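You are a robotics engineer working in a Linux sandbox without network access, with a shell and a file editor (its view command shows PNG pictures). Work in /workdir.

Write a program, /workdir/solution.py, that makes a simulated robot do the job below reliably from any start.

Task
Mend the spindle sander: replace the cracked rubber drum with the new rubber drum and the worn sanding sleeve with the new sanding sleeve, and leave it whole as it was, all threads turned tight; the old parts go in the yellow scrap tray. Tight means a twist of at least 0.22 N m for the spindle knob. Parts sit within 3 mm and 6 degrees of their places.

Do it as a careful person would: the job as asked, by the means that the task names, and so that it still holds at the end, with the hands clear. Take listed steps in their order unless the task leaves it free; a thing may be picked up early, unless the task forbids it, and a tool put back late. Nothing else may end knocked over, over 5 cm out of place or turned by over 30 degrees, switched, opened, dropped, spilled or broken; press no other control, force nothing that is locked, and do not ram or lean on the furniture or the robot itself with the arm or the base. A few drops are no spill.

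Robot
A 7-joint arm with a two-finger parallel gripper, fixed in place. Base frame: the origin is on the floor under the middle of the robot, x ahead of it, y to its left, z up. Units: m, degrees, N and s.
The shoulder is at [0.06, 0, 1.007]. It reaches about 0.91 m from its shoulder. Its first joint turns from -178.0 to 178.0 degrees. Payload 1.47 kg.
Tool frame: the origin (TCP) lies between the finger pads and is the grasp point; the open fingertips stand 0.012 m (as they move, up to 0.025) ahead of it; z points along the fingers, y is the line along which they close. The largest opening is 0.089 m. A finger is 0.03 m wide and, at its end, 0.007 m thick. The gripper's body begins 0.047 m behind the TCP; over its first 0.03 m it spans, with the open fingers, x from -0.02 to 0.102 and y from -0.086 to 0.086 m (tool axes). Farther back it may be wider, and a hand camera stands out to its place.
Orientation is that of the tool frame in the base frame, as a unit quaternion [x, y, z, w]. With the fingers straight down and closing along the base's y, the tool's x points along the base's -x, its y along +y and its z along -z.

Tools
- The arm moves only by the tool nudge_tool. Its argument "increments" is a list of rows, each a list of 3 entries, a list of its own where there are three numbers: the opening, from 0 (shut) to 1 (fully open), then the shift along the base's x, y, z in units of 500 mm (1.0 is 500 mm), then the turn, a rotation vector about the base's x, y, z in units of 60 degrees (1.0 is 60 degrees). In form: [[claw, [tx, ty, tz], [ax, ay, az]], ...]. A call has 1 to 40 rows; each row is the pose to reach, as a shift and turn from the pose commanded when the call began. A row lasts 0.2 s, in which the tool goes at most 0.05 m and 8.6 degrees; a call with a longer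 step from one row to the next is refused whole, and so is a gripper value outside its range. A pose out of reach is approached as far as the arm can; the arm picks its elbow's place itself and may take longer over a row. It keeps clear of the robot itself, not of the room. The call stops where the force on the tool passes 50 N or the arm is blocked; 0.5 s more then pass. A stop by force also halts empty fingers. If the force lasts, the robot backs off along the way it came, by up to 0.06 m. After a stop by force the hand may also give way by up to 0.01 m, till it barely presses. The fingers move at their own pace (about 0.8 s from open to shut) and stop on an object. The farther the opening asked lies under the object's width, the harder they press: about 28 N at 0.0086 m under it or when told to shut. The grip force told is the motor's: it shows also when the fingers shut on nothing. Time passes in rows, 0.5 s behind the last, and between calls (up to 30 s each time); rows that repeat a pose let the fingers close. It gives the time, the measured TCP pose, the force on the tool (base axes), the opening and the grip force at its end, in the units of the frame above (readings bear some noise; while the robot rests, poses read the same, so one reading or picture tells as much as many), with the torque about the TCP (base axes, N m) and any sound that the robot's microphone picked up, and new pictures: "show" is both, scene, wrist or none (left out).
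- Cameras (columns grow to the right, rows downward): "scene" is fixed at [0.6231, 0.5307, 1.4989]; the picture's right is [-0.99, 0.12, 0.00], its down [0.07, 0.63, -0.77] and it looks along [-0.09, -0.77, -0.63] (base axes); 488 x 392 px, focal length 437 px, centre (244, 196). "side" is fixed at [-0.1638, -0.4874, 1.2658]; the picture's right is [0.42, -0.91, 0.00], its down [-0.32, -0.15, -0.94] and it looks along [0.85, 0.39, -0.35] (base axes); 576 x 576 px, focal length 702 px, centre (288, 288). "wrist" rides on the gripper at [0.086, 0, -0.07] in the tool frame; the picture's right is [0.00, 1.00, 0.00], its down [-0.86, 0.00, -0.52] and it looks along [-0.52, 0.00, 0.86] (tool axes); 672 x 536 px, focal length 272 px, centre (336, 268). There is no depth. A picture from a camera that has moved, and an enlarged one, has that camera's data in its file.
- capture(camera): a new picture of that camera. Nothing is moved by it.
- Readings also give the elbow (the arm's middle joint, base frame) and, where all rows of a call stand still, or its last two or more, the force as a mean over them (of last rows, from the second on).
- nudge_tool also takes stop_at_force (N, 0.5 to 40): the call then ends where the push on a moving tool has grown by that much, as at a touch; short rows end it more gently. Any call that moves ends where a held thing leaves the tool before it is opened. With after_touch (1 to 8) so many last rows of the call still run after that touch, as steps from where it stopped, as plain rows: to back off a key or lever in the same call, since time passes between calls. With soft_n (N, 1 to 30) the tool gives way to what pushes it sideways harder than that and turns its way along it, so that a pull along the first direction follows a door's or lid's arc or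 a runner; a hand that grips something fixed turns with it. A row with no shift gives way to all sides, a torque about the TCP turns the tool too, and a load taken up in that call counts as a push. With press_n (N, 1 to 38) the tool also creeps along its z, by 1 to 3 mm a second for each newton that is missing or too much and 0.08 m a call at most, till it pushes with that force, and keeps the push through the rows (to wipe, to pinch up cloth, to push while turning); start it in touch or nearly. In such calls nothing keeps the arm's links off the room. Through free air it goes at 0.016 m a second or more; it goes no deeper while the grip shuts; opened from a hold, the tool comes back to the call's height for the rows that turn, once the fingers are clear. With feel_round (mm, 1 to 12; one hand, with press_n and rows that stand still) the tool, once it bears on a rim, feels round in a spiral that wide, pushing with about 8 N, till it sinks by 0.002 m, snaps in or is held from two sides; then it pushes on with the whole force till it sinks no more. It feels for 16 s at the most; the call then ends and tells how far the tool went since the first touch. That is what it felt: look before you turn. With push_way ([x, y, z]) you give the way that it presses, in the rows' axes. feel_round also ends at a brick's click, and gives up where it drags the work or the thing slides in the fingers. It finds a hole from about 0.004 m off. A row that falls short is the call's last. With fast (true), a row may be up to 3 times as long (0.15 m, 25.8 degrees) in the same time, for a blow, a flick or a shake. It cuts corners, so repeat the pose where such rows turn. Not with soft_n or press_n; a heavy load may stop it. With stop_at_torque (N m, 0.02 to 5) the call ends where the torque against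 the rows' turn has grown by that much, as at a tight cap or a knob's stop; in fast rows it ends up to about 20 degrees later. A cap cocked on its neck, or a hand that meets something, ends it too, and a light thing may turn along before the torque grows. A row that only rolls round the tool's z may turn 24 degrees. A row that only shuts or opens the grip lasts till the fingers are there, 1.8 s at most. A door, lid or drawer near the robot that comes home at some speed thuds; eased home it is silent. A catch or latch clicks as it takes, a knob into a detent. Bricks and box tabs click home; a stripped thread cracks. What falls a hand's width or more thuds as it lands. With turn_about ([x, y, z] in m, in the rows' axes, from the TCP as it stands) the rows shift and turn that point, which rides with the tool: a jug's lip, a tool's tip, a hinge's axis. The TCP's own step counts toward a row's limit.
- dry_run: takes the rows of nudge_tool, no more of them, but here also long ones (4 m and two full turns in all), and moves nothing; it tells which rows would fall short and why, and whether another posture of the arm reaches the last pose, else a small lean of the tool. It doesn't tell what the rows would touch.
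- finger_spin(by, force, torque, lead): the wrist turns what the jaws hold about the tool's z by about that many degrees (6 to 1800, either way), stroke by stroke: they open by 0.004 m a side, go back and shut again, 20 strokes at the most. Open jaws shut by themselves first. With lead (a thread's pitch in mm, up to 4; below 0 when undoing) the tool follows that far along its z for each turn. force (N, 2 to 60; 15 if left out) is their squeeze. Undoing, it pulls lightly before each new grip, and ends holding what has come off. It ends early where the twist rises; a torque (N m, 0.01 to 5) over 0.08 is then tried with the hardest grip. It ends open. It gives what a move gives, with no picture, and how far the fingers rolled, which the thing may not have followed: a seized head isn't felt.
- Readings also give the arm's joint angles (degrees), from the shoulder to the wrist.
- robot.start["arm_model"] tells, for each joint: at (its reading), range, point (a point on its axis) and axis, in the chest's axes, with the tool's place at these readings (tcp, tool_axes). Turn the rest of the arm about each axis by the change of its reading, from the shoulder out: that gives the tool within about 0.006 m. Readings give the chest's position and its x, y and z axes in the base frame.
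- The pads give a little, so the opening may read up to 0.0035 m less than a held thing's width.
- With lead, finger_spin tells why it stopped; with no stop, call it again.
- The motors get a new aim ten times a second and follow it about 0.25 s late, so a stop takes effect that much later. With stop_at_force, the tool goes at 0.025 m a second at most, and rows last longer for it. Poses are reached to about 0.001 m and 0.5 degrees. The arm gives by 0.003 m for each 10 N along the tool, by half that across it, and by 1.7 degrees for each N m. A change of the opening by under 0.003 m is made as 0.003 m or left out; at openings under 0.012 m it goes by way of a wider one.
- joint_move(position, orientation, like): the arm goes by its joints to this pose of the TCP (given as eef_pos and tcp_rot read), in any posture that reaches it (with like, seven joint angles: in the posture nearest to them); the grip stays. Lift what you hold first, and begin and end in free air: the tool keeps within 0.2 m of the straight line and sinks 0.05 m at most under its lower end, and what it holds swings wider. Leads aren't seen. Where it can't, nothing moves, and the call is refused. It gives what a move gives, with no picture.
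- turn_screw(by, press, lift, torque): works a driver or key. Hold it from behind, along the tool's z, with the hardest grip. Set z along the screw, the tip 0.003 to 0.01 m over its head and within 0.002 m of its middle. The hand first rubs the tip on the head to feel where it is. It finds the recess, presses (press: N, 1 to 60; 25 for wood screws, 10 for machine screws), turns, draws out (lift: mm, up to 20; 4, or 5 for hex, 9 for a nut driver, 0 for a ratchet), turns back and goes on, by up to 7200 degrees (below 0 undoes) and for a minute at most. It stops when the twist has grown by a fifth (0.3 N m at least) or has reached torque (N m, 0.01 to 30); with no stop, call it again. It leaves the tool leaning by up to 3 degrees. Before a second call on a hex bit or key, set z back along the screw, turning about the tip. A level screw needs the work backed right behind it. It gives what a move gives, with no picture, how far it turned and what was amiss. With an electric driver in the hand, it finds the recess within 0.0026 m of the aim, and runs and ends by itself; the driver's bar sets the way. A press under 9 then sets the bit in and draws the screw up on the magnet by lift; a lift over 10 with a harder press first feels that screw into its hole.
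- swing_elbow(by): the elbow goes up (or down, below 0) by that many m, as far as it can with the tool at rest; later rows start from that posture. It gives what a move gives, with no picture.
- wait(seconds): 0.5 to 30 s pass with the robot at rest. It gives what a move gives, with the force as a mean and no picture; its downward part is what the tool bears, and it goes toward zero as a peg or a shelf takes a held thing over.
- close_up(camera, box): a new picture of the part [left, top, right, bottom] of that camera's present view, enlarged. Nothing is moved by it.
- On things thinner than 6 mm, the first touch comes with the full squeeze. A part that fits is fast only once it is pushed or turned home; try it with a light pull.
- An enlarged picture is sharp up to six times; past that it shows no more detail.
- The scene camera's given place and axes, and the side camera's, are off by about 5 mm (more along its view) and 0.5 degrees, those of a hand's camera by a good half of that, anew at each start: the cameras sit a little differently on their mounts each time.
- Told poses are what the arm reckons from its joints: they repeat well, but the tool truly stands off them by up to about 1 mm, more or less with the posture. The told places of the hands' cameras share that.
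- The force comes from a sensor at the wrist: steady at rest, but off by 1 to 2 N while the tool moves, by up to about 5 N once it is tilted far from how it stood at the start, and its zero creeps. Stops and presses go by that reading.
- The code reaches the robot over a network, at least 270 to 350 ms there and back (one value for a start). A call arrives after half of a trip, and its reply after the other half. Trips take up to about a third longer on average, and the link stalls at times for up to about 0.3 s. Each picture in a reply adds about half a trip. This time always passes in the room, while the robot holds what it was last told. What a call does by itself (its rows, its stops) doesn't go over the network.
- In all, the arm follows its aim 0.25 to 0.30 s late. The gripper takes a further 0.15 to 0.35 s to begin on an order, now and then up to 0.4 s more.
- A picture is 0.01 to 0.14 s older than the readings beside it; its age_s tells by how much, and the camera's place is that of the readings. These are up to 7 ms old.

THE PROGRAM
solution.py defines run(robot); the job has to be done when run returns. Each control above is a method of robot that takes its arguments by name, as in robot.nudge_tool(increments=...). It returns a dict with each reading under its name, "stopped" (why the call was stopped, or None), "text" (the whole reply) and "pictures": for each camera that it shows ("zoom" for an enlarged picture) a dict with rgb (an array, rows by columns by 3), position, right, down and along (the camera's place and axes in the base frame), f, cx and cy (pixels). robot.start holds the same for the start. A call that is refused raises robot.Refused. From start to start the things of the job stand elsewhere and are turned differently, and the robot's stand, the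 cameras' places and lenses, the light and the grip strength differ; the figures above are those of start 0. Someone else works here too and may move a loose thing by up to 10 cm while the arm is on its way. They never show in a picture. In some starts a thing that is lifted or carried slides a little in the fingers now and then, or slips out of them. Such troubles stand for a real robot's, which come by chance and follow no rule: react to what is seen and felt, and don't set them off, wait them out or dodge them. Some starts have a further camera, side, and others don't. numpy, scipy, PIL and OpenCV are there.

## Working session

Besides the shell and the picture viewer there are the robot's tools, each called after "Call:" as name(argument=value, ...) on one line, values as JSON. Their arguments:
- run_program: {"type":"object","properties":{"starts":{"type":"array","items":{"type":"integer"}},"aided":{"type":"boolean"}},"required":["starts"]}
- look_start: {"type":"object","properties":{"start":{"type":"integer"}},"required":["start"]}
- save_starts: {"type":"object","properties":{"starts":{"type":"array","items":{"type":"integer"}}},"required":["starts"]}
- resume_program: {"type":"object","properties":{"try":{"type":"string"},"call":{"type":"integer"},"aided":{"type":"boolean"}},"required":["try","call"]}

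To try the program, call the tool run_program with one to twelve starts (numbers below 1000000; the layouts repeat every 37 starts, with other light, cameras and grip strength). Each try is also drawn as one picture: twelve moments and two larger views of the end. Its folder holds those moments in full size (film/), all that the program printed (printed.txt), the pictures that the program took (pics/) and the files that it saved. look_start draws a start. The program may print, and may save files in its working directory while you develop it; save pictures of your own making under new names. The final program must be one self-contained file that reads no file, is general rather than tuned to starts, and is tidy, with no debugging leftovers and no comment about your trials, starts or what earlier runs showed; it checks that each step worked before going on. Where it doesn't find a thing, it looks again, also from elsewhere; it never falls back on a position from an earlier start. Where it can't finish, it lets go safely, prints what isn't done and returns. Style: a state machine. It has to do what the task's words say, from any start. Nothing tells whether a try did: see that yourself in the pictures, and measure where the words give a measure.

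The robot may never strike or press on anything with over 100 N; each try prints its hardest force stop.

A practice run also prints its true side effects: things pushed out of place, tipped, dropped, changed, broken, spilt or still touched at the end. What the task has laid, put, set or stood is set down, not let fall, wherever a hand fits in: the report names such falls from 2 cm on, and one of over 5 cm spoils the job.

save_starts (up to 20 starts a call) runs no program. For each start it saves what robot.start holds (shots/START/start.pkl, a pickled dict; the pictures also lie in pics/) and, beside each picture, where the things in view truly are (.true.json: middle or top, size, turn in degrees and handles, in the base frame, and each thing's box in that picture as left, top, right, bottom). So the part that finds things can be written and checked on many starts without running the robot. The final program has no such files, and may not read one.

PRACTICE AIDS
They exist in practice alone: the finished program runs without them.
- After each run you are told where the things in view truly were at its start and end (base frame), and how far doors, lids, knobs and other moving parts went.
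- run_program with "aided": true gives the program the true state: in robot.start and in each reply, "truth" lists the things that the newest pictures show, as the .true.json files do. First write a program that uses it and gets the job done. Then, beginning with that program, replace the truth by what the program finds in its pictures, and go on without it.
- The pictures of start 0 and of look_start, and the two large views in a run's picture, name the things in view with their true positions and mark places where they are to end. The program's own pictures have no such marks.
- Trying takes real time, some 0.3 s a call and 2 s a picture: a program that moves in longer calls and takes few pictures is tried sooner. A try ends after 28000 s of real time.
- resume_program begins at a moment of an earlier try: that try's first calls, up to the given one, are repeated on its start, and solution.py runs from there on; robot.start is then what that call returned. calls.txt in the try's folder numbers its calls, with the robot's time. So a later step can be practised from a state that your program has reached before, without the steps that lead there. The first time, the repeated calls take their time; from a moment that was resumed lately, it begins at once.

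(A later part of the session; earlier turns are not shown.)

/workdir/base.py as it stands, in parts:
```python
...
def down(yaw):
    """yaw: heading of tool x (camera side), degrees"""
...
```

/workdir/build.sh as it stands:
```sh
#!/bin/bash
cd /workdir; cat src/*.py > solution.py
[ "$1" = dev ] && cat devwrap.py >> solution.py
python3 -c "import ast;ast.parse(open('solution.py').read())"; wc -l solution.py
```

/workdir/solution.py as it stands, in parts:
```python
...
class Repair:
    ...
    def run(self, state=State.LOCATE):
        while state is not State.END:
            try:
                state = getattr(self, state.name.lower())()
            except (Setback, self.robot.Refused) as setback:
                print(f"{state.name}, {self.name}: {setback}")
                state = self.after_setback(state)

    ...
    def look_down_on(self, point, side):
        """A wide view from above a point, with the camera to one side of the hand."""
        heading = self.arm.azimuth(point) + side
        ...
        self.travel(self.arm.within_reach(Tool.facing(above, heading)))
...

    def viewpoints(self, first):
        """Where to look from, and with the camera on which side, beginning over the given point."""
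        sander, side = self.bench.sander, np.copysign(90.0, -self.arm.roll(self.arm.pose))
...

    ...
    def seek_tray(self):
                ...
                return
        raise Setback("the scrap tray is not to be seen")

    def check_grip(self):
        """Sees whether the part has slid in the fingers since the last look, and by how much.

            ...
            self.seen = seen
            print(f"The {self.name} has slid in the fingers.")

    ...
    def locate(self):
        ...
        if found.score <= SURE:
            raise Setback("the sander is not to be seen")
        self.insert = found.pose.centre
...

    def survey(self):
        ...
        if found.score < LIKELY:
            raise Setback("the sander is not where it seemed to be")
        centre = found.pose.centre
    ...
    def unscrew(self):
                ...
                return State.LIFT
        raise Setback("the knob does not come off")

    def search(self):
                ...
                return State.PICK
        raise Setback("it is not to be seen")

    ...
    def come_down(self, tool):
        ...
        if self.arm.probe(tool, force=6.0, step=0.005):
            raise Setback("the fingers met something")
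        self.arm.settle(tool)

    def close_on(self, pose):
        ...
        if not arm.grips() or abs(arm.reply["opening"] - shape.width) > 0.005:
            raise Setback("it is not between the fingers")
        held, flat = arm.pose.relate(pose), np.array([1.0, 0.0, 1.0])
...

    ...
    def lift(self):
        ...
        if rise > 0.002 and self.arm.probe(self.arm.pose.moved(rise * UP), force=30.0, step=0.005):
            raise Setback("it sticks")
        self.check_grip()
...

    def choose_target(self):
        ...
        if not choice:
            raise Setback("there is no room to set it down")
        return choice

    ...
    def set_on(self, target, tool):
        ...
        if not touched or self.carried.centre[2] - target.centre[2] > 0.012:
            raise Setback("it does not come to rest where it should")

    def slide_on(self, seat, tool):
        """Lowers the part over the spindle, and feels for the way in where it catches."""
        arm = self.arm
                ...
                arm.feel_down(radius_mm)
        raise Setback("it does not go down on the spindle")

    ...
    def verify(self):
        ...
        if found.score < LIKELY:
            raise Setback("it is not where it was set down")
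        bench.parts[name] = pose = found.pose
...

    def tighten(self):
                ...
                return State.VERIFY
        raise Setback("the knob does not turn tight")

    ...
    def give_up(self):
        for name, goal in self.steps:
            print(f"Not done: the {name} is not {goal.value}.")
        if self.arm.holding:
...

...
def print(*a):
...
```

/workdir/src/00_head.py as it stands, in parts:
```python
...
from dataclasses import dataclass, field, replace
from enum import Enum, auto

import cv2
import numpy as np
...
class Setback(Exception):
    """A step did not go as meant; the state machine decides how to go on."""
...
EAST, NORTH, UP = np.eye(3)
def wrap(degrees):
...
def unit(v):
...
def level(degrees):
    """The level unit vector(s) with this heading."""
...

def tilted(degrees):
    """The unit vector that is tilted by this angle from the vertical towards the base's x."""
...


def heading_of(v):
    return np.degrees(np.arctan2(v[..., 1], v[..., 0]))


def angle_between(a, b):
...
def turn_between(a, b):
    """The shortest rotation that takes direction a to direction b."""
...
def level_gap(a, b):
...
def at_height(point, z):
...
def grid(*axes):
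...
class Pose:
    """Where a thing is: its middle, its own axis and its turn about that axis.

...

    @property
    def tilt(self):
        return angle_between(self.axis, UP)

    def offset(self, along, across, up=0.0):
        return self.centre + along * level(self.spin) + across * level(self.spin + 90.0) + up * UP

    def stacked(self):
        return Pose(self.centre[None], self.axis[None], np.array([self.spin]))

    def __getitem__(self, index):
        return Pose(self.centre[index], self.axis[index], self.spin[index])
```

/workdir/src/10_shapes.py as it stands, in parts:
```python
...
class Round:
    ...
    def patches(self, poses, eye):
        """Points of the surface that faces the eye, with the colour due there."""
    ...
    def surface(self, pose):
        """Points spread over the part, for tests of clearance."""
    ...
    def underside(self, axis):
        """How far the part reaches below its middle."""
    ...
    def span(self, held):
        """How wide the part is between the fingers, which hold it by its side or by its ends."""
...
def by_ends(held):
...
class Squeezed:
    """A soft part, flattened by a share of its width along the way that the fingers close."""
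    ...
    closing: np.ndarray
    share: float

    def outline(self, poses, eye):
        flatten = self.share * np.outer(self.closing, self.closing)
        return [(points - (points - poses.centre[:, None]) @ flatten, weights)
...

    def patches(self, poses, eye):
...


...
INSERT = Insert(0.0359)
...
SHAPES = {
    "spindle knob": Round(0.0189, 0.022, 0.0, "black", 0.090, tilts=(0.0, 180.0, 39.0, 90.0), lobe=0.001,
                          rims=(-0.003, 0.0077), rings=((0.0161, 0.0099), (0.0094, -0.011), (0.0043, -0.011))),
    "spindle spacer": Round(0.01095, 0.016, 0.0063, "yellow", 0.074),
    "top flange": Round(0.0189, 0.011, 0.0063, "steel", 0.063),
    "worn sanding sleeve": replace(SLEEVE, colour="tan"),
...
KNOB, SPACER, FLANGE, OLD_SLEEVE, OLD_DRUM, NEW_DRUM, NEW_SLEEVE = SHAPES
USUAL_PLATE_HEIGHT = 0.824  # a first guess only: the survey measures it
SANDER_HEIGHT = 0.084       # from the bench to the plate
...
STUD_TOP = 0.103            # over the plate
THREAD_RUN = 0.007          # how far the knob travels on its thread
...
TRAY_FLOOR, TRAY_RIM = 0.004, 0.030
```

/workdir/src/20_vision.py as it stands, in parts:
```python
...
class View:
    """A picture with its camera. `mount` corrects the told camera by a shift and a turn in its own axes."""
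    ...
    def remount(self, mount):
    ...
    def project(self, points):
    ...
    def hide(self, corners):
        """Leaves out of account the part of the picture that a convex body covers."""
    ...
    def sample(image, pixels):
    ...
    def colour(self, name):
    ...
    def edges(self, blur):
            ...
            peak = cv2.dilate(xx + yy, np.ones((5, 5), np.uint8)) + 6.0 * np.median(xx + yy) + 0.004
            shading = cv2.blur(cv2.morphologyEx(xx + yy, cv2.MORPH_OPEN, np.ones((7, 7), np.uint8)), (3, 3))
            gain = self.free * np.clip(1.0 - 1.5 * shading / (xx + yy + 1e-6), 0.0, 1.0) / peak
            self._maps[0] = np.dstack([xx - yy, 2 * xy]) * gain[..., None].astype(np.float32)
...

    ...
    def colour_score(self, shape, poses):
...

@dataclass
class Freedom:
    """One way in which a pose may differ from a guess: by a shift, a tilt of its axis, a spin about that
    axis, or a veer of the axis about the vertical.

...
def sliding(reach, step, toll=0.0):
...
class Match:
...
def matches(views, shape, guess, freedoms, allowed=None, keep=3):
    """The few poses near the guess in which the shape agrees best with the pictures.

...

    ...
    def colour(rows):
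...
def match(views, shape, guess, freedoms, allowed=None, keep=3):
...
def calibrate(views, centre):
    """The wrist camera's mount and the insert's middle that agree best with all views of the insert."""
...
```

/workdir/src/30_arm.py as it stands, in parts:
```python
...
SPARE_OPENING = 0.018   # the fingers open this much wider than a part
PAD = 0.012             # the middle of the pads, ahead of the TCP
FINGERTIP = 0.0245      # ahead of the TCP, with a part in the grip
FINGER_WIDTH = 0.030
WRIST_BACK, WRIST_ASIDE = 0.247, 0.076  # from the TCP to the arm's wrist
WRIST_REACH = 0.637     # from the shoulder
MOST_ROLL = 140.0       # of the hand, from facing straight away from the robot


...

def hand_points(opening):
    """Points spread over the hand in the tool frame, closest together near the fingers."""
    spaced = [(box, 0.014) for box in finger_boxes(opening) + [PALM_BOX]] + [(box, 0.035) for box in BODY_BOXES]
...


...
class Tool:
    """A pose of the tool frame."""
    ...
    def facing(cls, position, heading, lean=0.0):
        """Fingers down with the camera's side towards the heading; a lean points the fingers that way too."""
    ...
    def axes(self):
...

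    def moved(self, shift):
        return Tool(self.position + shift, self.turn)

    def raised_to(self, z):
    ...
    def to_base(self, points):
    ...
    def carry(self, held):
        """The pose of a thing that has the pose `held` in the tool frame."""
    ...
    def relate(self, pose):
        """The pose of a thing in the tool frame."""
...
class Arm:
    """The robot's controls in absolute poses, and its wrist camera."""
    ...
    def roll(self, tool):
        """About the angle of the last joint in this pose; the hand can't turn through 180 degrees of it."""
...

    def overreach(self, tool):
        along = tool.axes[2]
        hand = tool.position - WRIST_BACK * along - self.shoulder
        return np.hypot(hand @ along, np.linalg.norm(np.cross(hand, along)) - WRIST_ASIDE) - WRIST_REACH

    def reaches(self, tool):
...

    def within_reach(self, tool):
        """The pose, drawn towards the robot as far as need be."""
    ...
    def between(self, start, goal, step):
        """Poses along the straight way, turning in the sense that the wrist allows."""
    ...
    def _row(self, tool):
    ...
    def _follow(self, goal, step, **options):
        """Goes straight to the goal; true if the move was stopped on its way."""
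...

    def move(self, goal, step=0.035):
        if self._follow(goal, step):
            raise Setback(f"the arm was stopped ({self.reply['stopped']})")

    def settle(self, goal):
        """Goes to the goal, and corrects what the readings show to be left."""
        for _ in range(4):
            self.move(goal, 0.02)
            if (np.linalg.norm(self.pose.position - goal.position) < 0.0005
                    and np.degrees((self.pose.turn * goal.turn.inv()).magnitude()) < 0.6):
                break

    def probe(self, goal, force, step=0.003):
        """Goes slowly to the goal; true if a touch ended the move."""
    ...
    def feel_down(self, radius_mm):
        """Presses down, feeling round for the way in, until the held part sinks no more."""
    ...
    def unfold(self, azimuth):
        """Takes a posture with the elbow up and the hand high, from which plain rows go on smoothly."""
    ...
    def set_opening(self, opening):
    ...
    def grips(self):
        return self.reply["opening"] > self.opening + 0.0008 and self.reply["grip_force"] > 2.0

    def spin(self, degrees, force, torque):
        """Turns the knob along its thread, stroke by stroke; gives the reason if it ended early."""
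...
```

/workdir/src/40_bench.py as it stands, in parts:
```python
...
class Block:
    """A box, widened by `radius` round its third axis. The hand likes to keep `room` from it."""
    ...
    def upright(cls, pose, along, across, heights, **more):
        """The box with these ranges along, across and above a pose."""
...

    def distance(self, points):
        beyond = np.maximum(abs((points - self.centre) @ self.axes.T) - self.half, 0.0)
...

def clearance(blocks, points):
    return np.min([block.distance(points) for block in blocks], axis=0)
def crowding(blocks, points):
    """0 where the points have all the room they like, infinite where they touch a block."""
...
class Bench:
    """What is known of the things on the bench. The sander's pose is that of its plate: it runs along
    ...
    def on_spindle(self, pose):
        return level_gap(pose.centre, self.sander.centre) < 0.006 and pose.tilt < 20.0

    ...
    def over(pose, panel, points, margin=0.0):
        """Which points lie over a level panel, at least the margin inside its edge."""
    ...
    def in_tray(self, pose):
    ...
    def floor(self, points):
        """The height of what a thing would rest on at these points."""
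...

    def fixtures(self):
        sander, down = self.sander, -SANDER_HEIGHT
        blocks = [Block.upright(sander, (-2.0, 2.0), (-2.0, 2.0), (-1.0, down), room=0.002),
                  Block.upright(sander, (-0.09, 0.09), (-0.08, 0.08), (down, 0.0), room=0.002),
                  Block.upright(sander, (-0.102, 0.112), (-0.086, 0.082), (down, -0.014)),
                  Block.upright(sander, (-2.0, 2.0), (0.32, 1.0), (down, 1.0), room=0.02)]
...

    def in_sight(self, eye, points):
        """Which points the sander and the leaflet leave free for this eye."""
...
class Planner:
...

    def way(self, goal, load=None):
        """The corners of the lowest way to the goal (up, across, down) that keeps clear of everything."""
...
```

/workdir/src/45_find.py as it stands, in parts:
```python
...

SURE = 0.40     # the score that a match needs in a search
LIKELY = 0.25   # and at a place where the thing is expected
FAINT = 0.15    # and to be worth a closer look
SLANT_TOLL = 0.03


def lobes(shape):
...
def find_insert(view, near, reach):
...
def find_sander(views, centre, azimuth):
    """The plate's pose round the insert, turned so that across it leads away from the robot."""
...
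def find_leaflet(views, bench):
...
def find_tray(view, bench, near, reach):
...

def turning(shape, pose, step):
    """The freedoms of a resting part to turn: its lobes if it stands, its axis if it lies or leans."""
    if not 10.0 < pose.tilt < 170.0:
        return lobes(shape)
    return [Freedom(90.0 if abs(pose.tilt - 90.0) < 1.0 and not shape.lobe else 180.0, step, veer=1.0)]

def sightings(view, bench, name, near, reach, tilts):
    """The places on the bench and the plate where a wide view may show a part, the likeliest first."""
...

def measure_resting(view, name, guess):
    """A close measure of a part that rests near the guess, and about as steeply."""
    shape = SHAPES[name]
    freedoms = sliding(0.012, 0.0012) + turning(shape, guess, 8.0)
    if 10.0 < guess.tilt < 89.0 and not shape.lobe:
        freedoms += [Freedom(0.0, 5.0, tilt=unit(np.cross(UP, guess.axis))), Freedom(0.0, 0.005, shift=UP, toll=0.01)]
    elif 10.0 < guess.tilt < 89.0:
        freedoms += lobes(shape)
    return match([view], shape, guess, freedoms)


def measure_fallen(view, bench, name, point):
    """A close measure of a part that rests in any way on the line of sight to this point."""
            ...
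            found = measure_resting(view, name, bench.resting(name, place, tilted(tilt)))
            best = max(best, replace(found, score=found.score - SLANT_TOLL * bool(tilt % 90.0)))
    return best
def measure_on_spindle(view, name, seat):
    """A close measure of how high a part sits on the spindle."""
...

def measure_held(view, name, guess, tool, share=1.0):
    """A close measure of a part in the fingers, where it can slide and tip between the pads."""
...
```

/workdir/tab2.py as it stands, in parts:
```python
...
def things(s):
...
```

```bash
cd /workdir && sed -i 's/cv2.MORPH_OPEN, np.ones((7, 7), np.uint8)), (3, 3))/cv2.MORPH_OPEN, np.ones((9, 9), np.uint8)), (3, 3))/; s/1.0 - 1.5 \* shading/1.0 - shading/' src/20_vision.py; export OMP_NUM_THREADS=1 OPENBLAS_NUM_THREADS=1; (python3 t_drop.py spac; python3 t_drop.py crack;  python3 t_drop.py worn) | cut -c1-115  | sed 's/ close//; s/other/o/; s/rank//; s/ [0-9]+[0-9]s//' | cut -c9- | paste - -
```

```text
spac 13 # 84 tt  0  0/ 7 w0.60 o0.33 0.67 tilt0 err[ 0 -1  0]	spac 13 # 88 tt  0  0/ 8 w0.72 o0.34 0.70 tilt0 err[ 0 -1  0]
spac 15 # 79 tt  0  0/ 1 w0.73 o0.00 0.71 tilt0 err[1 0 0]	spac 15 # 83 tt  0  0/ 6 w0.68 o0.20 0.68 tilt0 err[0 0 0]
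spac 16 # 77 tt 90  1/ 8 w0.32 o0.33 0.42 tilt90 err[ 0 -1  1]	spac 16 # 81 tt 90  0/ 3 w0.37 o0.36 0.43 tilt90 err[-1 -1  1]
spac 19 # 72 tt 90  0/ 6 w0.36 o0.36 0.47 tilt90 err[1 1 1]	spac 19 # 76 tt 90  0/ 6 w0.32 o0.29 0.45 tilt90 err[1 0 1]
spac 26 # 96 tt 90  0/ 4 w0.37 o0.24 0.45 tilt90 err[ 0 -1  1]	spac 26 #100 tt 90  0/ 3 w0.37 o0.34 0.40 tilt90 err[0 0 1]
rubb 13 #213 tt 90  0/17 w0.47 o0.32 0.55 tilt90 err[0 0 1]	rubb 13 #217 tt 90  0/10 w0.48 o0.41 0.55 tilt90 err[ 0 -1  1]
rubb 14 #176 tt 90  0/13 w0.51 o0.36 0.62 tilt90 err[0 0 0]	rubb 14 #180 tt 90  0/13 w0.50 o0.39 0.52 tilt90 err[0 0 0]
rubb 15 #162 tt  0  0/13 w0.58 o0.43 0.69 tilt0 err[ 0 -1  0]	rubb 15 #166 tt  0  0/16 w0.60 o0.33 0.64 tilt0 err[ 1 -1  0]
rubb 16 #151 tt 90  0/13 w0.38 o0.36 0.41 tilt90 err[0 0 0]	rubb 16 #155 tt 90  0/16 w0.43 o0.38 0.38 tilt90 err[1 0 0]
rubb 18 #182 tt 90  1/11 w0.46 o0.49 0.47 tilt90 err[-1  0  0]	rubb 18 #186 tt 90  0/ 7 w0.37 o0.29 0.41 tilt90 err[0 0 0]
rubb 19 #219 tt 90  0/12 w0.37 o0.33 0.43 tilt90 err[0 1 0]	rubb 19 #223 tt 90  0/11 w0.43 o0.39 0.52 tilt90 err[0 0 0]
rubb 21 #198 tt 91  0/12 w0.56 o0.43 0.58 tilt90 err[0 0 0]	rubb 21 #202 tt 91  0/14 w0.53 o0.28 0.63 tilt90 err[0 0 0]
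rubb 22 #160 tt102  6/16 w0.25 o0.40 0.39 tilt74 err[ 1 -2 -2]	rubb 22 #164 tt102  1/15 w0.44 o0.44 0.36 tilt90 err[-1  2 -5]
rubb 24 #163 tt 90  0/14 w0.38 o0.35 0.44 tilt90 err[0 0 0]	rubb 24 #167 tt 90  0/14 w0.49 o0.41 0.46 tilt90 err[0 0 0]
rubb 25 #156 tt 90 -1/16 w0.00 o0.28 0.00 tilt-1 err	rubb 25 #160 tt 90  0/11 w0.40 o0.30 0.34 tilt90 err[0 0 0]
ding 13 #159 tt141  0/16 w0.42 o0.37 0.38 tilt90 err[-11   4 -33]	ding 13 #163 tt141  1/12 w0.35 o0.39 0.32 tilt90 err[ 13  -9 -33]
ding 14 #127 tt 64  0/ 8 w0.32 o0.29 0.44 tilt72 err[1 4 1]	ding 14 #131 tt 64  0/10 w0.33 o0.30 0.50 tilt63 err[1 1 1]
ding 15 #132 tt  0  1/11 w0.35 o0.35 0.54 tilt0 err[ 1 -1 -1]	ding 15 #136 tt  0 -1/11 w0.00 o0.44 0.50 tilt0 err[ 0 -1 -1]
ding 16 #124 tt 90  0/14 w0.52 o0.29 0.57 tilt90 err[0 0 1]	ding 16 #128 tt 90  0/15 w0.47 o0.44 0.54 tilt90 err[-1 -1  1]
ding 18 #153 tt114  0/10 w0.38 o0.27 0.53 tilt65 err[-1  0  1]	ding 18 #157 tt114  0/ 6 w0.34 o0.30 0.51 tilt65 err[-1  0  0]
ding 19 #168 tt 90 -1/ 9 w0.00 o0.38 0.00 tilt-1 err	ding 19 #172 tt 90  0/ 9 w0.43 o0.33 0.51 tilt90 err[ 0 -1  0]
ding 21 #149 tt 90  0/ 8 w0.48 o0.28 0.53 tilt90 err[0 0 0]	ding 21 #153 tt 90  0/ 6 w0.54 o0.27 0.55 tilt90 err[0 0 0]
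ding 22 #130 tt120  0/ 8 w0.38 o0.30 0.58 tilt62 err[-1  0  1]	ding 22 #134 tt120  1/ 8 w0.35 o0.40 0.59 tilt59 err[0 0 2]
ding 25 #132 tt 90  0/ 7 w0.49 o0.33 0.56 tilt90 err[1 0 1]	ding 25 #136 tt 90  0/14 w0.52 o0.38 0.55 tilt90 err[ 1 -1  1]
```

```bash
cd /workdir && grep -rn "dry_run(" old/*.py runs/01[0-9]*/solution.py 2>/dev/null | head -3 | cut -c1-250; python3 - <<'E'
s=open('src/30_arm.py').read()
s=s.replace('''def hand_points(opening):
    """Points spread''','''@lru_cache
def hand_points(opening):
    """Points spread''')
s=s.replace('''    def moved(self, shift):
        return Tool(self.position + shift, self.turn)
''','''    @property
    def lowest(self):
        """The height of the fingertips' lowest corner."""
        return self.position[2] + FINGERTIP * self.axes[2][2] - FINGER_WIDTH / 2 * abs(self.axes[0][2])

    def is_near(self, other, distance, degrees):
        return (np.linalg.norm(self.position - other.position) < distance
                and np.degrees((self.turn * other.turn.inv()).magnitude()) < degrees)

    def moved(self, shift):
        return Tool(self.position + shift, self.turn)

    def kept_over(self, z):
        """The pose, raised if need be so that the fingertips stay over this height."""
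        return self.moved(max(z - self.lowest, 0.0) * UP)
''')
s=s.replace('''    def overreach(self, tool):
        along = tool.axes[2]
        hand = tool.position - WRIST_BACK * along - self.shoulder
        return np.hypot(hand @ along, np.linalg.norm(np.cross(hand, along)) - WRIST_ASIDE) - WRIST_REACH
''','''    def wrist(self, tool):
        along = tool.axes[2]
        hand = tool.position - WRIST_BACK * along
        return hand + WRIST_ASIDE * unit(np.cross(along, np.cross(self.shoulder - hand, along)))

    def overreach(self, tool):
        return np.linalg.norm(self.wrist(tool) - self.shoulder) - WRIST_REACH
''')
s=s.replace('''    def within_reach(self, tool):''','''    def confirms(self, above, tool):
        """Whether the robot's own reckoning has the joints follow, to the first pose and on to the second."""
        rows = [self._row(each) for each in self.between(self.aim, above, 0.05)[2::3] + [above, tool]]
        return "fall short" not in self.robot.dry_run(increments=rows)["text"]

    def within_reach(self, tool):''')
s=s.replace('''    def move(self, goal, step=0.035):
        if self._follow(goal, step):
            raise Setback(f"the arm was stopped ({self.reply['stopped']})")
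''','''    def move(self, goal, step=0.035):
        if self._follow(goal, min(step, 0.02) if self.holding else step):
            raise Setback(f"the arm was stopped ({self.reply['stopped']})")
        if not self.pose.is_near(goal, 0.01, 6.0):
            raise Setback("the arm falls short")
''')
s=s.replace('''            if (np.linalg.norm(self.pose.position - goal.position) < 0.0005
                    and np.degrees((self.pose.turn * goal.turn.inv()).magnitude()) < 0.6):
                break''','''            if self.pose.is_near(goal, 0.0005, 0.6):
                break''')
s=s.replace("WRIST_REACH = 0.637     # from the shoulder\n","WRIST_REACH = 0.637     # from the shoulder\nWRIST_RADIUS = 0.075\n")
open('src/30_arm.py','w').write(s)
s=open('src/00_head.py').read()
s=s.replace("from enum import Enum, auto\n","from enum import Enum, auto\nfrom functools import lru_cache\n")
s=s.replace('''    def offset(self, along''','''    @property
    def stands(self):
        """On one of its faces, either way up."""
        return not 10.0 < self.tilt < 170.0

    def offset(self, along''')
open('src/00_head.py','w').write(s)

s=open('src/40_bench.py').read()
s=s.replace('''def clearance(blocks, points):''','''def clearance(blocks, points):''')
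s=s.replace('''        return level_gap(pose.centre, self.sander.centre) < 0.006 and pose.tilt < 20.0''','''        return level_gap(pose.centre, self.sander.centre) < 0.016 and pose.centre[2] > self.sander.centre[2]''')
s=s.replace('''    def fixtures(self):''','''    def crest(self, pose):
        """The height up to which loose things may stand round this place."""
        if self.on_spindle(pose):
            return self.stud_top
        return self.sander.centre[2] + 0.024 if self.floor(pose.centre) > self.top + 0.01 else self.top + 0.064

    def fixtures(self):''')
a=s.index('    def in_sight(self'); b=s.index('    def way(self')
s=s[:a]+'''    def in_sight(self, eye, points, blocks=None):
        """Which points the blocks, or else the sander and the leaflet, leave free for this eye."""
        rays = points[:, None] + np.linspace(0.0, 1.0, 30)[:, None] * (eye - points)[:, None]
        return clearance(blocks or self.fixtures(), rays).min(axis=1) > 0.0

    def spare_places(self, name):
        """Points on the plate and beside the sander where a part can wait, well away from the others."""
        corners = grid([-0.064, 0.064], [-0.052, 0.052])
        beside = grid([-0.18, 0.18], [-0.13, -0.065, 0.0, 0.065])
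        points = [self.sander.offset(*point) for point in np.vstack([corners, beside, [0.0, -0.15]])]
        others = [pose.centre for other, pose in self.parts.items() if other != name and not self.on_spindle(pose)]
        return [at_height(point, self.floor(point)) for point in points
                if all(level_gap(point, other) >= 0.08 for other in others)
                and not (self.tray and self.floor(point) < self.top + 0.01 and self.over(self.tray, TRAY, point, -0.04))]

    def tray_places(self):
        return [self.tray.offset(*point, TRAY_FLOOR - TRAY_RIM)
                for point in grid([0.0, -0.02, 0.02], [-0.034, 0.0, 0.034])]


class Goal(Enum):
    ASIDE = "set aside"
    TRAY = "put in the scrap tray"
    SPINDLE = "fitted on the spindle"


@dataclass
class Choice:
    """A pose of the tool at a part that rests, and how unwelcome it is. It is false if it is impossible."""
    cost: float = np.inf
    pose: Pose = None
    tool: Tool = None

    def __lt__(self, other):
        return self.cost < other.cost

    def __bool__(self):
        return bool(self.cost < np.inf)


class Planner:
    """Chooses grips, set-downs and ways that the arm reaches and that keep clear of the bench's things.

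    A part that lies is gripped with the hand leaning one way and stood up with it leaning the other."""

    HEADINGS = np.arange(-135.0, 136.0, 15.0)   # from straight away from the robot
    LEANS = (0.0, 12.0, 20.0, 28.0, 36.0, 44.0, 55.0, 62.0, -12.0, -24.0, -35.0)
    TRAVEL_ROOM = 0.012
    DETOUR_COST, FAILURE_COST, LYING_COST, UPSIDE_DOWN_COST = 2.0, 2.5, 4.0, 8.0

    def __init__(self, arm, bench):
        self.arm, self.bench = arm, bench
        self.failed = []    # poses of the tool that have not worked

    @staticmethod
    def grip_on(name, pose, heading, lean):
        """The tool's pose with its pads on a part, at the end that faces the hand."""
        shape, tool = SHAPES[name], Tool.facing(pose.centre, heading, lean)
        near_end = -np.sign(np.round(pose.axis @ tool.axes[2], 1)) * pose.axis
        tool = tool.moved((shape.grip_height + FINGERTIP - PAD - shape.height / 2) * near_end - PAD * tool.axes[2])
        return tool.kept_over(pose.centre[2] - shape.underside(pose.axis) + 0.003)

    @staticmethod
    def holding(name, choice):
        """The part's pose in the tool frame once the fingers have centred it. A tube's axis points back."""
        held, flat = choice.tool.relate(choice.pose), np.array([1.0, 0.0, 1.0])
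        axis = NORTH if by_ends(held) else unit(held.axis * flat)
        return Pose(held.centre * flat, axis if SHAPES[name].lobe or axis[2] <= 0.0 else -axis, held.spin)

    def hover(self, name, choice, held=None):
        """The pose straight above, with the fingertips clear of the part, or the held part clear of all."""
        shape, crest = SHAPES[name], self.bench.crest(choice.pose)
        if held:
            carried = choice.tool.carry(held)
            crest += max(choice.tool.lowest - carried.centre[2] + shape.underside(carried.axis), 0.0)
        else:
            crest = max(crest, choice.pose.centre[2] + shape.underside(-choice.pose.axis))
        return choice.tool.kept_over(crest + 0.013)

    def _cost(self, name, choice, held, blocks):
        """How unwelcome it is to come down from above as chosen, with the part held or with the hand empty."""
        arm, shape, pose, tool = self.arm, SHAPES[name], choice.pose, choice.tool
        above = self.hover(name, choice, held)
        if not (arm.reaches(tool) and arm.reaches(above)) or clearance(blocks, arm.wrist(tool)) < WRIST_RADIUS:
            return np.inf
        hand = tool.to_base(hand_points(shape.span(tool.relate(pose)) + SPARE_OPENING))
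        points = [hand + share * (above.position - tool.position) for share in (0.0, 0.5, 1.0)]
        if held and not self.bench.on_spindle(pose):
            points.append(shape.surface(pose) + 0.003 * UP)
        hidden = not self.bench.in_sight(above.to_base(CAMERA), pose.centre[None])[0]
        return (crowding(blocks, np.vstack(points)) + 0.3 * hidden
                + 0.0004 * abs(arm.roll(tool) - arm.roll(arm.pose))
                + self.FAILURE_COST * sum(tool.is_near(failed, 0.015, 10.0) for failed in self.failed))

    def _best(self, name, options, held=None, onward=lambda choice: 0.0):
        """The cheapest of the options, counting in the room that they have and what has to follow them."""
        blocks, best = self.bench.blocks(without=[name]), Choice()
        for option in sorted(options):
            if not option < best:
                break
            cost = option.cost + self._cost(name, option, held, blocks)
            if cost < best.cost:
                cost += onward(option)
            if cost < best.cost and (angle_between(option.tool.axes[2], -UP) < 30.0
                                     or self.arm.confirms(self.hover(name, option, held), option.tool)):
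                best = replace(option, cost=cost)
        return best

    def _headings(self, name, pose, lean):
        """Lying tubes are taken by their sides or their ends, and the knob across two of its flats."""
        shape, azimuth = SHAPES[name], self.arm.azimuth(pose.centre)
        if self.bench.on_spindle(pose):
            return azimuth + (self.HEADINGS if lean else np.array([-90.0, 90.0]))
        if not pose.stands:
            ends_too = shape.height > shape.width and abs(pose.tilt - 90.0) < 15.0 and abs(lean) < 30.0
            return heading_of(pose.axis) + np.arange(0.0, 360.0, 90.0 if ends_too else 180.0)
        return pose.spin + np.arange(0.0, 360.0, 60.0) if shape.lobe else azimuth + self.HEADINGS

    def _grips(self, name, pose, leans):
        return [Choice(0.3 * bool(lean) + 0.005 * abs(lean), pose, self.grip_on(name, pose, heading, lean))
                for lean in leans for heading in self._headings(name, pose, lean)]

    def grip(self, name, pose, goal):
        """The grip on a part that brings it best towards its goal."""
        known = {}

        def onward(choice):
            held = self.holding(name, choice)
            key = tuple(np.round(np.r_[held.axis, 50.0 * held.centre], 1))
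            if key not in known:
                known[key] = self.set_down(name, held, goal).cost
            return known[key]

        return self._best(name, self._grips(name, pose, self.LEANS), onward=onward)

    def _set_downs(self, name, held, point, cost, lying_cost):
        """The ways to set the held part down on a point: upright, or at more cost lying or upside down."""
        angle = 90.0 if by_ends(held) else np.degrees(np.arctan2(held.axis[0], -held.axis[2]))
        stances = {0.0: 0.0, 90.0: lying_cost, -90.0: lying_cost, 180.0: self.UPSIDE_DOWN_COST}
        for tilt in [90.0] if by_ends(held) else stances:
            lean = np.clip(wrap(angle - tilt), min(self.LEANS), max(self.LEANS))
            if abs(wrap(angle - tilt) - lean) > 8.0:
                continue
            centre = point + SHAPES[name].underside(tilted(tilt)) * UP
            square = self.bench.on_spindle(Pose(centre))
            for heading in self.arm.azimuth(point) + (np.array([-90.0, 90.0]) if square else self.HEADINGS):
                tool = Tool.facing(centre, heading, lean)
                axis = tool.axes[1] if by_ends(held) else tilted(tilt, heading)
                yield Choice(cost + stances[tilt], Pose(centre, axis, held.spin + heading),
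                             tool.moved(-held.centre @ tool.axes).kept_over(point[2] + 0.002))

    def set_down(self, name, held, goal):
        """The best way on for a held part: to its goal, or to a spare place where it can be gripped anew."""
        bench, options = self.bench, []
        if goal is Goal.SPINDLE and angle_between(held.axis, -UP) < 8.0:
            options += self._set_downs(name, held, bench.sander.offset(0.0, 0.0, SHAPES[name].seat), 0.0, np.inf)
        if goal is Goal.TRAY:
            for point in bench.tray_places():
                options += self._set_downs(name, held, point, 4.0 * abs(level_gap(point, bench.tray.centre) - 0.034), 0.3)
        points = bench.spare_places(name)
        far = [3.0 * level_gap(point, self.arm.pose.position) + level_gap(point, self.arm.shoulder) for point in points]
        for point, distance in zip(points, far):
            may_roll_off = point[2] > bench.top + 0.01
            options += self._set_downs(name, held, point, distance - min(far) + self.DETOUR_COST * (goal is not Goal.ASIDE),
                                       self.LYING_COST + may_roll_off)

        def onward(choice):
            pose = choice.pose
            if bench.on_spindle(pose) or bench.in_tray(pose):
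                return 0.0
            return 0.5 * self._best(name, self._grips(name, pose, [0.0] if pose.tilt < 10.0 else [55.0, -35.0])).cost

        return self._best(name, options, held, onward)

'''+s[b:]
open('src/40_bench.py','w').write(s)
s=open('src/00_head.py').read()
a=s.index('def tilted'); b=s.index('def heading_of')
s=s[:a]+'''def tilted(degrees, heading=0.0):
    """The unit vector that is tilted by this angle from the vertical towards the heading."""
    return np.cos(np.radians(degrees)) * UP + np.sin(np.radians(degrees)) * level(heading)


'''+s[b:]
open('src/00_head.py','w').write(s)
s=open('src/30_arm.py').read()
s=s.replace("FINGER_WIDTH = 0.030\n","FINGER_WIDTH = 0.030\nCAMERA = np.array([0.086, 0.0, -0.07])  # in the tool frame\n")
open('src/30_arm.py','w').write(s)

s=open('src/45_find.py').read()
s=s.replace('''    if not 10.0 < pose.tilt < 170.0:
        return lobes(shape)''','''    if pose.stands:
        return lobes(shape)''')
a=s.index('def measure_resting'); b=s.index('def measure_fallen')
s=s[:a]+'''def measure_resting(view, name, guess):
    """A close measure of a part that rests near the guess, and about as steeply."""
    shape = SHAPES[name]
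    freedoms = sliding(0.012, 0.0012) + turning(shape, guess, 8.0)
    if slants(guess.tilt):
        freedoms += lobes(shape) or [Freedom(0.0, 5.0, tilt=unit(np.cross(UP, guess.axis))),
                                     Freedom(0.0, 0.005, shift=UP, toll=0.01)]
    return match([view], shape, guess, freedoms)


'''+s[b:]
s=s.replace("SLANT_TOLL * bool(tilt % 90.0)","SLANT_TOLL * slants(tilt)")
s=s.replace("abs(pose.tilt - 90.0) < 1.0 and not shape.lobe else 180.0","not (slants(pose.tilt) or shape.lobe) else 180.0")
s=s.replace('''def turning(shape''','''def slants(tilt):
    """Whether a part with this tilt neither stands nor lies flat."""
    return 0.5 < tilt % 90.0 < 89.5


def turning(shape''')
a=s.index('def measure_held')
s=s[:a]+'''def measure_caught(view, bench, name):
    """A close measure of a part that hangs loosely anywhere on the spindle."""
    shape, seat = SHAPES[name], bench.seat(name)
    half = (STUD_TOP - shape.seat) / 2
    tipping = [Freedom(0.0, 6.0, tilt=way, toll=0.01) for way in (EAST, NORTH)]
    found = match([view], shape, replace(seat, centre=seat.centre + half * UP), [Freedom(half, 0.002, shift=UP)]
                  + sliding(max(shape.bore - 0.004, 0.0), 0.002, 0.005) + tipping + lobes(shape))
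    return Match(found.pose and replace(found.pose, axis=UP), found.score - SLANT_TOLL)


def measure_held(view, shape, guess, tool, share=1.0):
    """A close measure of a part in the fingers, where it can slide and tip between the pads."""
    across, closing, along = tool.axes
    return match([view], shape, guess,
                 [Freedom(0.012 * share, 0.0012, shift=along, toll=0.002),
                  Freedom(0.006 * share, 0.0012, shift=across, toll=0.004),
                  Freedom(0.0, 0.0008, shift=closing, toll=0.004),
                  Freedom(14.0 * share, 2.0, tilt=closing, toll=0.004)] + lobes(shape))


def unchanged_score(view, shape, pose):
    """How well the picture shows the part within a hair of this pose."""
    return match([view], shape, pose, [Freedom(0.0, 0.0002, shift=way, toll=0.01) for way in np.eye(3)], keep=1).score
'''
s=s.replace('''SURE = 0.40     # the score that a match needs in a search
LIKELY = 0.25   # and at a place where the thing is expected
FAINT = 0.15    # and to be worth a closer look
SLANT_TOLL = 0.03
''','''# The score that a match needs:
CERTAIN = 0.48  # to end a search at once
SURE = 0.40     # to be believed where the thing is not expected
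LIKELY = 0.25   # to be believed where it is
FAINT = 0.15    # to be worth a closer look
SLANT_TOLL = 0.03   # odd poses have more freedom, and have to fit that much better
''')
open('src/45_find.py','w').write(s)
s=open('src/10_shapes.py').read()
s=s.replace('''    share: float

    def outline''','''    share: float
    lobe = 0.0

    def outline''')
open('src/10_shapes.py','w').write(s)
E
cat > src/50_repair.py <<'E'


# ---------------------------------------------------------------------------
# The job, as a state machine
# ---------------------------------------------------------------------------

class State(Enum):
    LOCATE = auto()     # find the sander
    SURVEY = auto()     # measure it, the camera and the things round it
    SEARCH = auto()     # look for the step's part
    PICK = auto()
    UNSCREW = auto()    # turn the knob off its thread
    LIFT = auto()
    PLACE = auto()
    TIGHTEN = auto()
    VERIFY = auto()     # see where the part has come to rest
    INSPECT = auto()    # see that the old parts are still in the tray
    RECOVER = auto()    # get the hand free after a setback
    GIVE_UP = auto()
    LET_GO = auto()
    RETREAT = auto()
    END = auto()


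STEPS = [(KNOB, Goal.ASIDE), (SPACER, Goal.ASIDE), (FLANGE, Goal.ASIDE),
         (OLD_SLEEVE, Goal.TRAY), (OLD_DRUM, Goal.TRAY),
         (NEW_DRUM, Goal.SPINDLE), (NEW_SLEEVE, Goal.SPINDLE),
         (FLANGE, Goal.SPINDLE), (SPACER, Goal.SPINDLE), (KNOB, Goal.SPINDLE)]

WINDING_UP = {State.GIVE_UP: State.LET_GO, State.LET_GO: State.RETREAT, State.RETREAT: State.END}

# Views of the insert: the hand's heading from straight away from the robot, its lean and its distance.
SURVEY_POSES = [(-90.0, 0.0, 0.29), (-90.0, 0.0, 0.165), (-90.0, -20.0, 0.2), (0.0, 20.0, 0.19),
                (90.0, 22.0, 0.19), (90.0, -20.0, 0.2), (90.0, 0.0, 0.165), (90.0, 0.0, 0.29)]

MOST_SETBACKS = 12      # in one step
TIGHT_TORQUE = 0.5      # N m at the wrist; the thread keeps well over the 0.22 that is asked
SEATED = 0.0025         # how far from its seat a fitted part may be found


class Repair:
    def __init__(self, robot):
        self.robot, self.arm = robot, Arm(robot)
        self.insert = self.bench = self.planner = None
        self.steps = list(STEPS)
        self.choice = None          # the grip or set-down that the hand is on its way to
        self.held = Pose(np.zeros(3), -UP)  # the pose, in the tool frame, of the part in the fingers
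        self.seen = None            # and how the camera last made it out there
        self.last_seen = None       # where the step's part was last known to be
        self.false_leads = []       # and where it only seemed to be
        self.setbacks = 0
        self.inspected = False

    def run(self, state=State.LOCATE):
        while state is not State.END:
            try:
                state = getattr(self, state.name.lower())()
            except (Setback, self.robot.Refused) as setback:
                print(f"{state.name}, {self.name}: {setback}")
                state = self.after_setback(state)

    def after_setback(self, state):
        self.setbacks += 1
        if state in WINDING_UP:
            return WINDING_UP[state]
        if self.setbacks > MOST_SETBACKS:
            return State.GIVE_UP
        return State.LOCATE if state in (State.LOCATE, State.SURVEY) else State.RECOVER

    def next_step(self):
        print(f"The {self.name} is {self.goal.value}.")
        self.steps.pop(0)
        self.setbacks, self.last_seen, self.false_leads = 0, None, []
        return State.PICK if self.steps else State.INSPECT

    @property
    def name(self):
        return self.steps[0][0] if self.steps else KNOB

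    @property
    def goal(self):
        return self.steps[0][1] if self.steps else Goal.SPINDLE

    @property
    def shape(self):
        return SHAPES[self.name]

    @property
    def carried(self):
        return self.arm.pose.carry(self.held)

    # -- getting about and looking --

    def travel(self, goal):
        load = self.shape.surface(self.held) if self.arm.holding else None
        for corner in self.planner.way(goal, load):
            self.arm.move(corner)

    def look(self):
        view = self.arm.look()
        if self.arm.holding:
            view.hide(self.shape.surface(self.carried))
        return view

    def look_at(self, name, pose, margin=0.012):
        """An enlarged picture of a part, without what the sander hides of it."""
        bench, points = self.bench, SHAPES[name].surface(pose)
        view = self.arm.look_at(np.vstack([points + margin * way for way in np.vstack([np.eye(3), -np.eye(3)])]))
        if pose.centre[2] < bench.sander.centre[2] and not bench.in_sight(view.eye, points + 0.002 * UP).all():
            view.hide(bench.body.corners)
        return view

    def look_down_on(self, point, side, ahead=-0.04):
        """A wide view from above a point, with the camera to one side of the hand."""
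        heading = self.arm.azimuth(point) + side
        above = at_height(point, self.bench.sander.centre[2] + 0.2) + ahead * level(heading)
        self.travel(self.arm.within_reach(Tool.facing(above, heading)))
        return self.look()

    @property
    def near_side(self):
        """The side of the hand to which the camera has the shorter way."""
        return np.copysign(90.0, -self.arm.roll(self.arm.pose))

    def viewpoints(self, first):
        """Where to look from, and with the camera on which side, beginning over the given point."""
        others = [self.bench.sander.offset(*point) for point in grid([-0.22, 0.0, 0.2], [-0.12, 0.08])]
        points = [first] + sorted(others, key=lambda point: level_gap(point, first))
        return [(point, side) for point in points for side in (self.near_side, -self.near_side)]

    def spot(self, view, name, near, reach):
        """The best that enlarged pictures make of the places where a wide view may show a part."""
        best, tilts = Match(), [0.0] if SHAPES[name].lobe else [0.0, 90.0]
        places = [each.pose for each in sightings(view, self.bench, name, near, reach, tilts)
                  if all(level_gap(each.pose.centre, lead) > 0.015 for lead in self.false_leads)]
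        for pose in places[:4]:
            best = max(best, measure_fallen(self.look_at(name, pose, 0.018), self.bench, name, pose.centre))
            if best.score > CERTAIN:
                break
        return best

    def note_tray(self, view):
        """Notes where the tray now is; true if the view shows it."""
        bench = self.bench
        if not bench.tray or level_gap(bench.tray.centre, self.arm.pose.position) > 0.25:
            return False
        found = find_tray(view, bench, bench.tray.centre, 0.12)
        if found.score > SURE:
            bench.tray = found.pose
        return found.score > SURE

    def note_parts(self, view):
        """Looks for those other loose parts near the hand that the view misses at their places."""
        bench, hand = self.bench, self.arm.pose.position
        for name, shape in SHAPES.items():
            pose = bench.parts.get(name)
            if name == self.name or pose and not (
                    level_gap(pose.centre, hand) < 0.25 and not bench.on_spindle(pose) and view.misses(shape, pose)
                    and bench.in_sight(view.eye, pose.centre[None], bench.blocks(without=[name]))[0]):
                continue
            found = self.spot(view, name, pose.centre if pose else hand, 0.14)
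            if found.score > SURE:
                bench.parts[name] = found.pose

    def look_round(self, view=None):
        """Notes what has been moved; true if the tray is seen."""
        view = view or self.look()
        tray_seen = self.note_tray(view)
        self.note_parts(view)
        return tray_seen

    def seek_tray(self):
        bench = self.bench
        for point, side in self.viewpoints(bench.tray.centre if bench.tray else bench.sander.offset(-0.2, -0.05)):
            view = self.look_down_on(point, side)
            found = find_tray(view, bench, point, 0.2)
            if found.score > SURE:
                bench.tray = found.pose
                return self.note_parts(view)
        raise Setback("the scrap tray is not to be seen")

    # -- gripping --

    def choose(self, choice, purpose):
        if not choice:
            raise Setback(f"there is no room to {purpose}")
        self.choice = choice
        return choice

    def open_fingers(self):
        self.arm.set_opening(self.shape.span(self.held) + SPARE_OPENING)

    def shape_in_grip(self):
        share = 1.0 - self.arm.reply["opening"] / self.shape.span(self.held)
        return Squeezed(self.shape, self.arm.pose.axes[1], share) if self.shape.soft else self.shape

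    def close_fingers(self):
        """Grips the part, and sees how it sits between the pads."""
        arm, width = self.arm, self.shape.span(self.held)
        arm.set_opening(width - self.shape.squeeze)
        if not arm.grips() or abs(arm.reply["opening"] - width) > 0.005:
            self.false_leads += [self.choice.pose.centre] * (arm.reply["opening"] < 0.5 * width)
            raise Setback("it is not between the fingers")
        rested = self.bench.parts.pop(self.name)
        arm.holding, self.seen, self.choice = True, self.held, None
        self.planner.failed.clear()
        found = measure_held(self.look_at(self.name, self.carried), self.shape_in_grip(), self.carried, arm.pose,
                             share=0.4 if rested.stands else 1.0)
        if found.score > LIKELY:
            self.seen = arm.pose.relate(found.pose)
            self.held = replace(self.held, centre=self.held.centre + self.seen.centre * NORTH) if rested.stands else self.seen

    def check_grip(self):
        """Sees whether the part has slid in the fingers since the last look, and by how much."""
        tool, shape = self.arm.pose, self.shape_in_grip()
        before = tool.carry(self.seen)
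        view = self.look_at(self.name, before)
        found = measure_held(view, shape, before, tool)
        if found.score < max(LIKELY, 1.4 * unchanged_score(view, shape, before)):
            return
        seen = tool.relate(found.pose)
        if np.linalg.norm(seen.centre - self.seen.centre) > 0.0015 or angle_between(seen.axis, self.seen.axis) > 3.0:
            print(f"The {self.name} has slid in the fingers.")
            self.held = Pose(self.held.centre + seen.centre - self.seen.centre,
                             turn_between(self.seen.axis, seen.axis).apply(self.held.axis), seen.spin)
            self.seen = seen

    def set_on(self, choice):
        """Lowers the part till it, or a fingertip beside it, touches down."""
        arm = self.arm
        touched = arm.probe(choice.tool.moved(-0.01 * UP), force=3.0, step=0.002)
        if not touched or arm.pose.position[2] - choice.tool.position[2] > 0.012:
            raise Setback("it does not come to rest where it should")

    def slide_on(self, choice):
        """Lowers the part over the spindle, and feels for the way in where it catches."""
        arm = self.arm
        bottom = choice.tool.position[2] + (THREAD_RUN if self.name == KNOB else 0.0)
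        for radius_mm in (3, 3, 5, 0):
            arm.probe(arm.aim.raised_to(bottom - 0.005), force=4.0)
            if arm.pose.position[2] - bottom < SEATED:
                return
            if radius_mm:
                arm.feel_down(radius_mm)
        if arm.pose.position[2] - bottom > 0.007:
            raise Setback("it does not go down on the spindle")

    def rise(self, pose):
        """Takes the open hand up from a part."""
        self.arm.move(self.arm.within_reach(self.planner.hover(self.name, Choice(0.0, pose, self.arm.aim))), step=0.015)

    # -- states --

    def locate(self):
        arm = self.arm
        everywhere = at_height(arm.shoulder, USUAL_PLATE_HEIGHT)
        pictures = self.robot.start["pictures"]
        if self.setbacks:
            pictures = {name: self.robot.capture(camera=name)["pictures"][name] for name in pictures}
        found = max(find_insert(View(picture), everywhere, 0.85) for picture in pictures.values())
        for turn in (0.0, 50.0, -50.0, 100.0, -100.0):
            if found.score > SURE:
                break
            arm.unfold(turn)
            found = find_insert(arm.look(), everywhere, 0.85)
        if found.score <= SURE:
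            raise Setback("the sander is not to be seen")
        self.insert = found.pose.centre
        return State.SURVEY

    def survey(self):
        arm, azimuth = self.arm, self.arm.azimuth(self.insert)
        arm.unfold(azimuth)
        views = [arm.look()]
        found = find_insert(views[0], self.insert, 0.08)
        if found.score < LIKELY:
            raise Setback("the sander is not where it seemed to be")
        centre = found.pose.centre
        self.bench = bench = Bench(find_sander(views, centre, azimuth))
        self.planner = Planner(arm, bench)
        surroundings = centre + 0.044 * INSERT.CIRCLE
        close_views = [arm.look_at(surroundings)]
        for side, lean, distance in SURVEY_POSES:
            tool = Tool.facing(centre, azimuth + side, lean)
            self.travel(arm.within_reach(tool.moved(-distance * tool.axes[2])))
            close_views.append(arm.look_at(surroundings))
            if distance > 0.25:
                views.append(arm.look())
        arm.mount, centre = calibrate(close_views, centre)
        for view in views:
            view.remount(arm.mount)

        self.bench = bench = Bench(find_sander(views, centre, azimuth))
        self.planner = Planner(arm, bench)
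        bench.leaflet = find_leaflet(views, bench)
        found = max(find_tray(view, bench, centre, 0.4) for view in views)
        bench.tray = found.pose if found.score > SURE else None
        for name in (NEW_DRUM, NEW_SLEEVE):
            found = max([each for view in views for each in sightings(view, bench, name, centre, 0.35, [0.0])],
                        default=Match())
            if found.score > LIKELY:
                bench.parts[name] = found.pose
        self.setbacks = 0
        return State.PICK

    def search(self):
        """Looks from place to place, and the longer it has looked the less clear a sighting it takes."""
        bench, name, best = self.bench, self.name, Match()
        bench.parts.pop(name, None)
        first = bench.sander.offset(0.18, 0.0) if self.last_seen is None else self.last_seen
        if level_gap(first, bench.sander.centre) < 0.06:
            self.look_round(self.look_down_on(bench.sander.centre, self.near_side, ahead=0.02))
            view = self.look_at(name, bench.seat(name), 0.04)
            best = max(measure_on_spindle(view, name, bench.seat(name)), measure_caught(view, bench, name))
        viewpoints = self.viewpoints(first)
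        for needed in np.maximum(CERTAIN - 0.025 * np.arange(len(viewpoints) + 1), 0.3):
            if best.score > needed:
                bench.parts[name] = best.pose
                settled = self.goal is Goal.TRAY and bench.in_tray(best.pose) and self.setbacks > 3
                return self.next_step() if settled else State.PICK
            if viewpoints:
                point, side = viewpoints.pop(0)
                view = self.look_down_on(point, side)
                self.look_round(view)
                best = max(best, self.spot(view, name, point, 0.2))
        raise Setback("it is not to be seen")

    def pick(self):
        arm, bench, name = self.arm, self.bench, self.name
        if self.goal is Goal.TRAY and not bench.tray:
            self.seek_tray()
        if name not in bench.parts:
            return State.SEARCH
        for looks in range(6):
            pose = bench.parts[name]
            self.last_seen = pose.centre
            choice = self.choose(self.planner.grip(name, pose, self.goal), "grip it")
            above, self.held = self.planner.hover(name, choice), self.planner.holding(name, choice)
            if looks and arm.pose.is_near(above, 0.004, 8.0):
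                break
            self.travel(above)
            if bench.on_spindle(pose):
                break
            self.look_round()
            found = measure_resting(self.look_at(name, pose), name, pose)
            if found.score < LIKELY:
                self.choice = None
                raise Setback("it is not where it was thought to be")
            bench.parts[name] = found.pose
        self.open_fingers()
        arm.settle(above)
        if arm.probe(choice.tool, force=6.0, step=0.005):
            raise Setback("the fingers met something")
        arm.settle(choice.tool)
        if name == KNOB and bench.on_spindle(pose):
            return State.UNSCREW
        self.close_fingers()
        return State.LIFT

    def unscrew(self):
        arm = self.arm
        for _ in range(6):
            arm.spin(-1080.0, force=30.0, torque=1.0)
            if arm.reply["grip_force"] > 2.0 and abs(arm.reply["opening"] - self.shape.width) < 0.005:
                self.close_fingers()
                return State.LIFT
        raise Setback("the knob does not come off")

    def lift(self):
        arm = self.arm
        above = self.planner.hover(self.name, Choice(0.0, self.carried, arm.pose), self.held)
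        if not arm.pose.is_near(above, 0.002, 1.0) and arm.probe(above, force=30.0, step=0.005):
            raise Setback("it sticks")
        self.check_grip()
        return State.PLACE

    def place(self):
        arm, bench, name = self.arm, self.bench, self.name
        for looks in range(6):
            choice = self.choose(self.planner.set_down(name, self.held, self.goal), "set it down")
            above = self.planner.hover(name, choice, self.held)
            if looks and arm.pose.is_near(above, 0.004, 8.0):
                break
            self.travel(above)
            tray_seen = not bench.on_spindle(choice.pose) and self.look_round()
            if bench.in_tray(choice.pose) and not (tray_seen or looks):
                self.seek_tray()
            self.check_grip()
        self.travel(above)
        arm.settle(above)
        if bench.on_spindle(choice.pose):
            self.slide_on(choice)
        else:
            self.set_on(choice)
        bench.parts[name], self.last_seen, self.choice = choice.pose, choice.pose.centre, None
        self.planner.failed.clear()
        self.open_fingers()
        return State.TIGHTEN if name == KNOB and bench.on_spindle(choice.pose) else State.VERIFY

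    def tighten(self):
        arm = self.arm
        started = Pose(self.bench.seat(KNOB).centre + THREAD_RUN * UP)
        arm.settle(self.planner.grip_on(KNOB, started, arm.pose.heading, 0.0))
        for _ in range(5):
            if "torque" in (arm.spin(900.0, force=20.0, torque=TIGHT_TORQUE) or ""):
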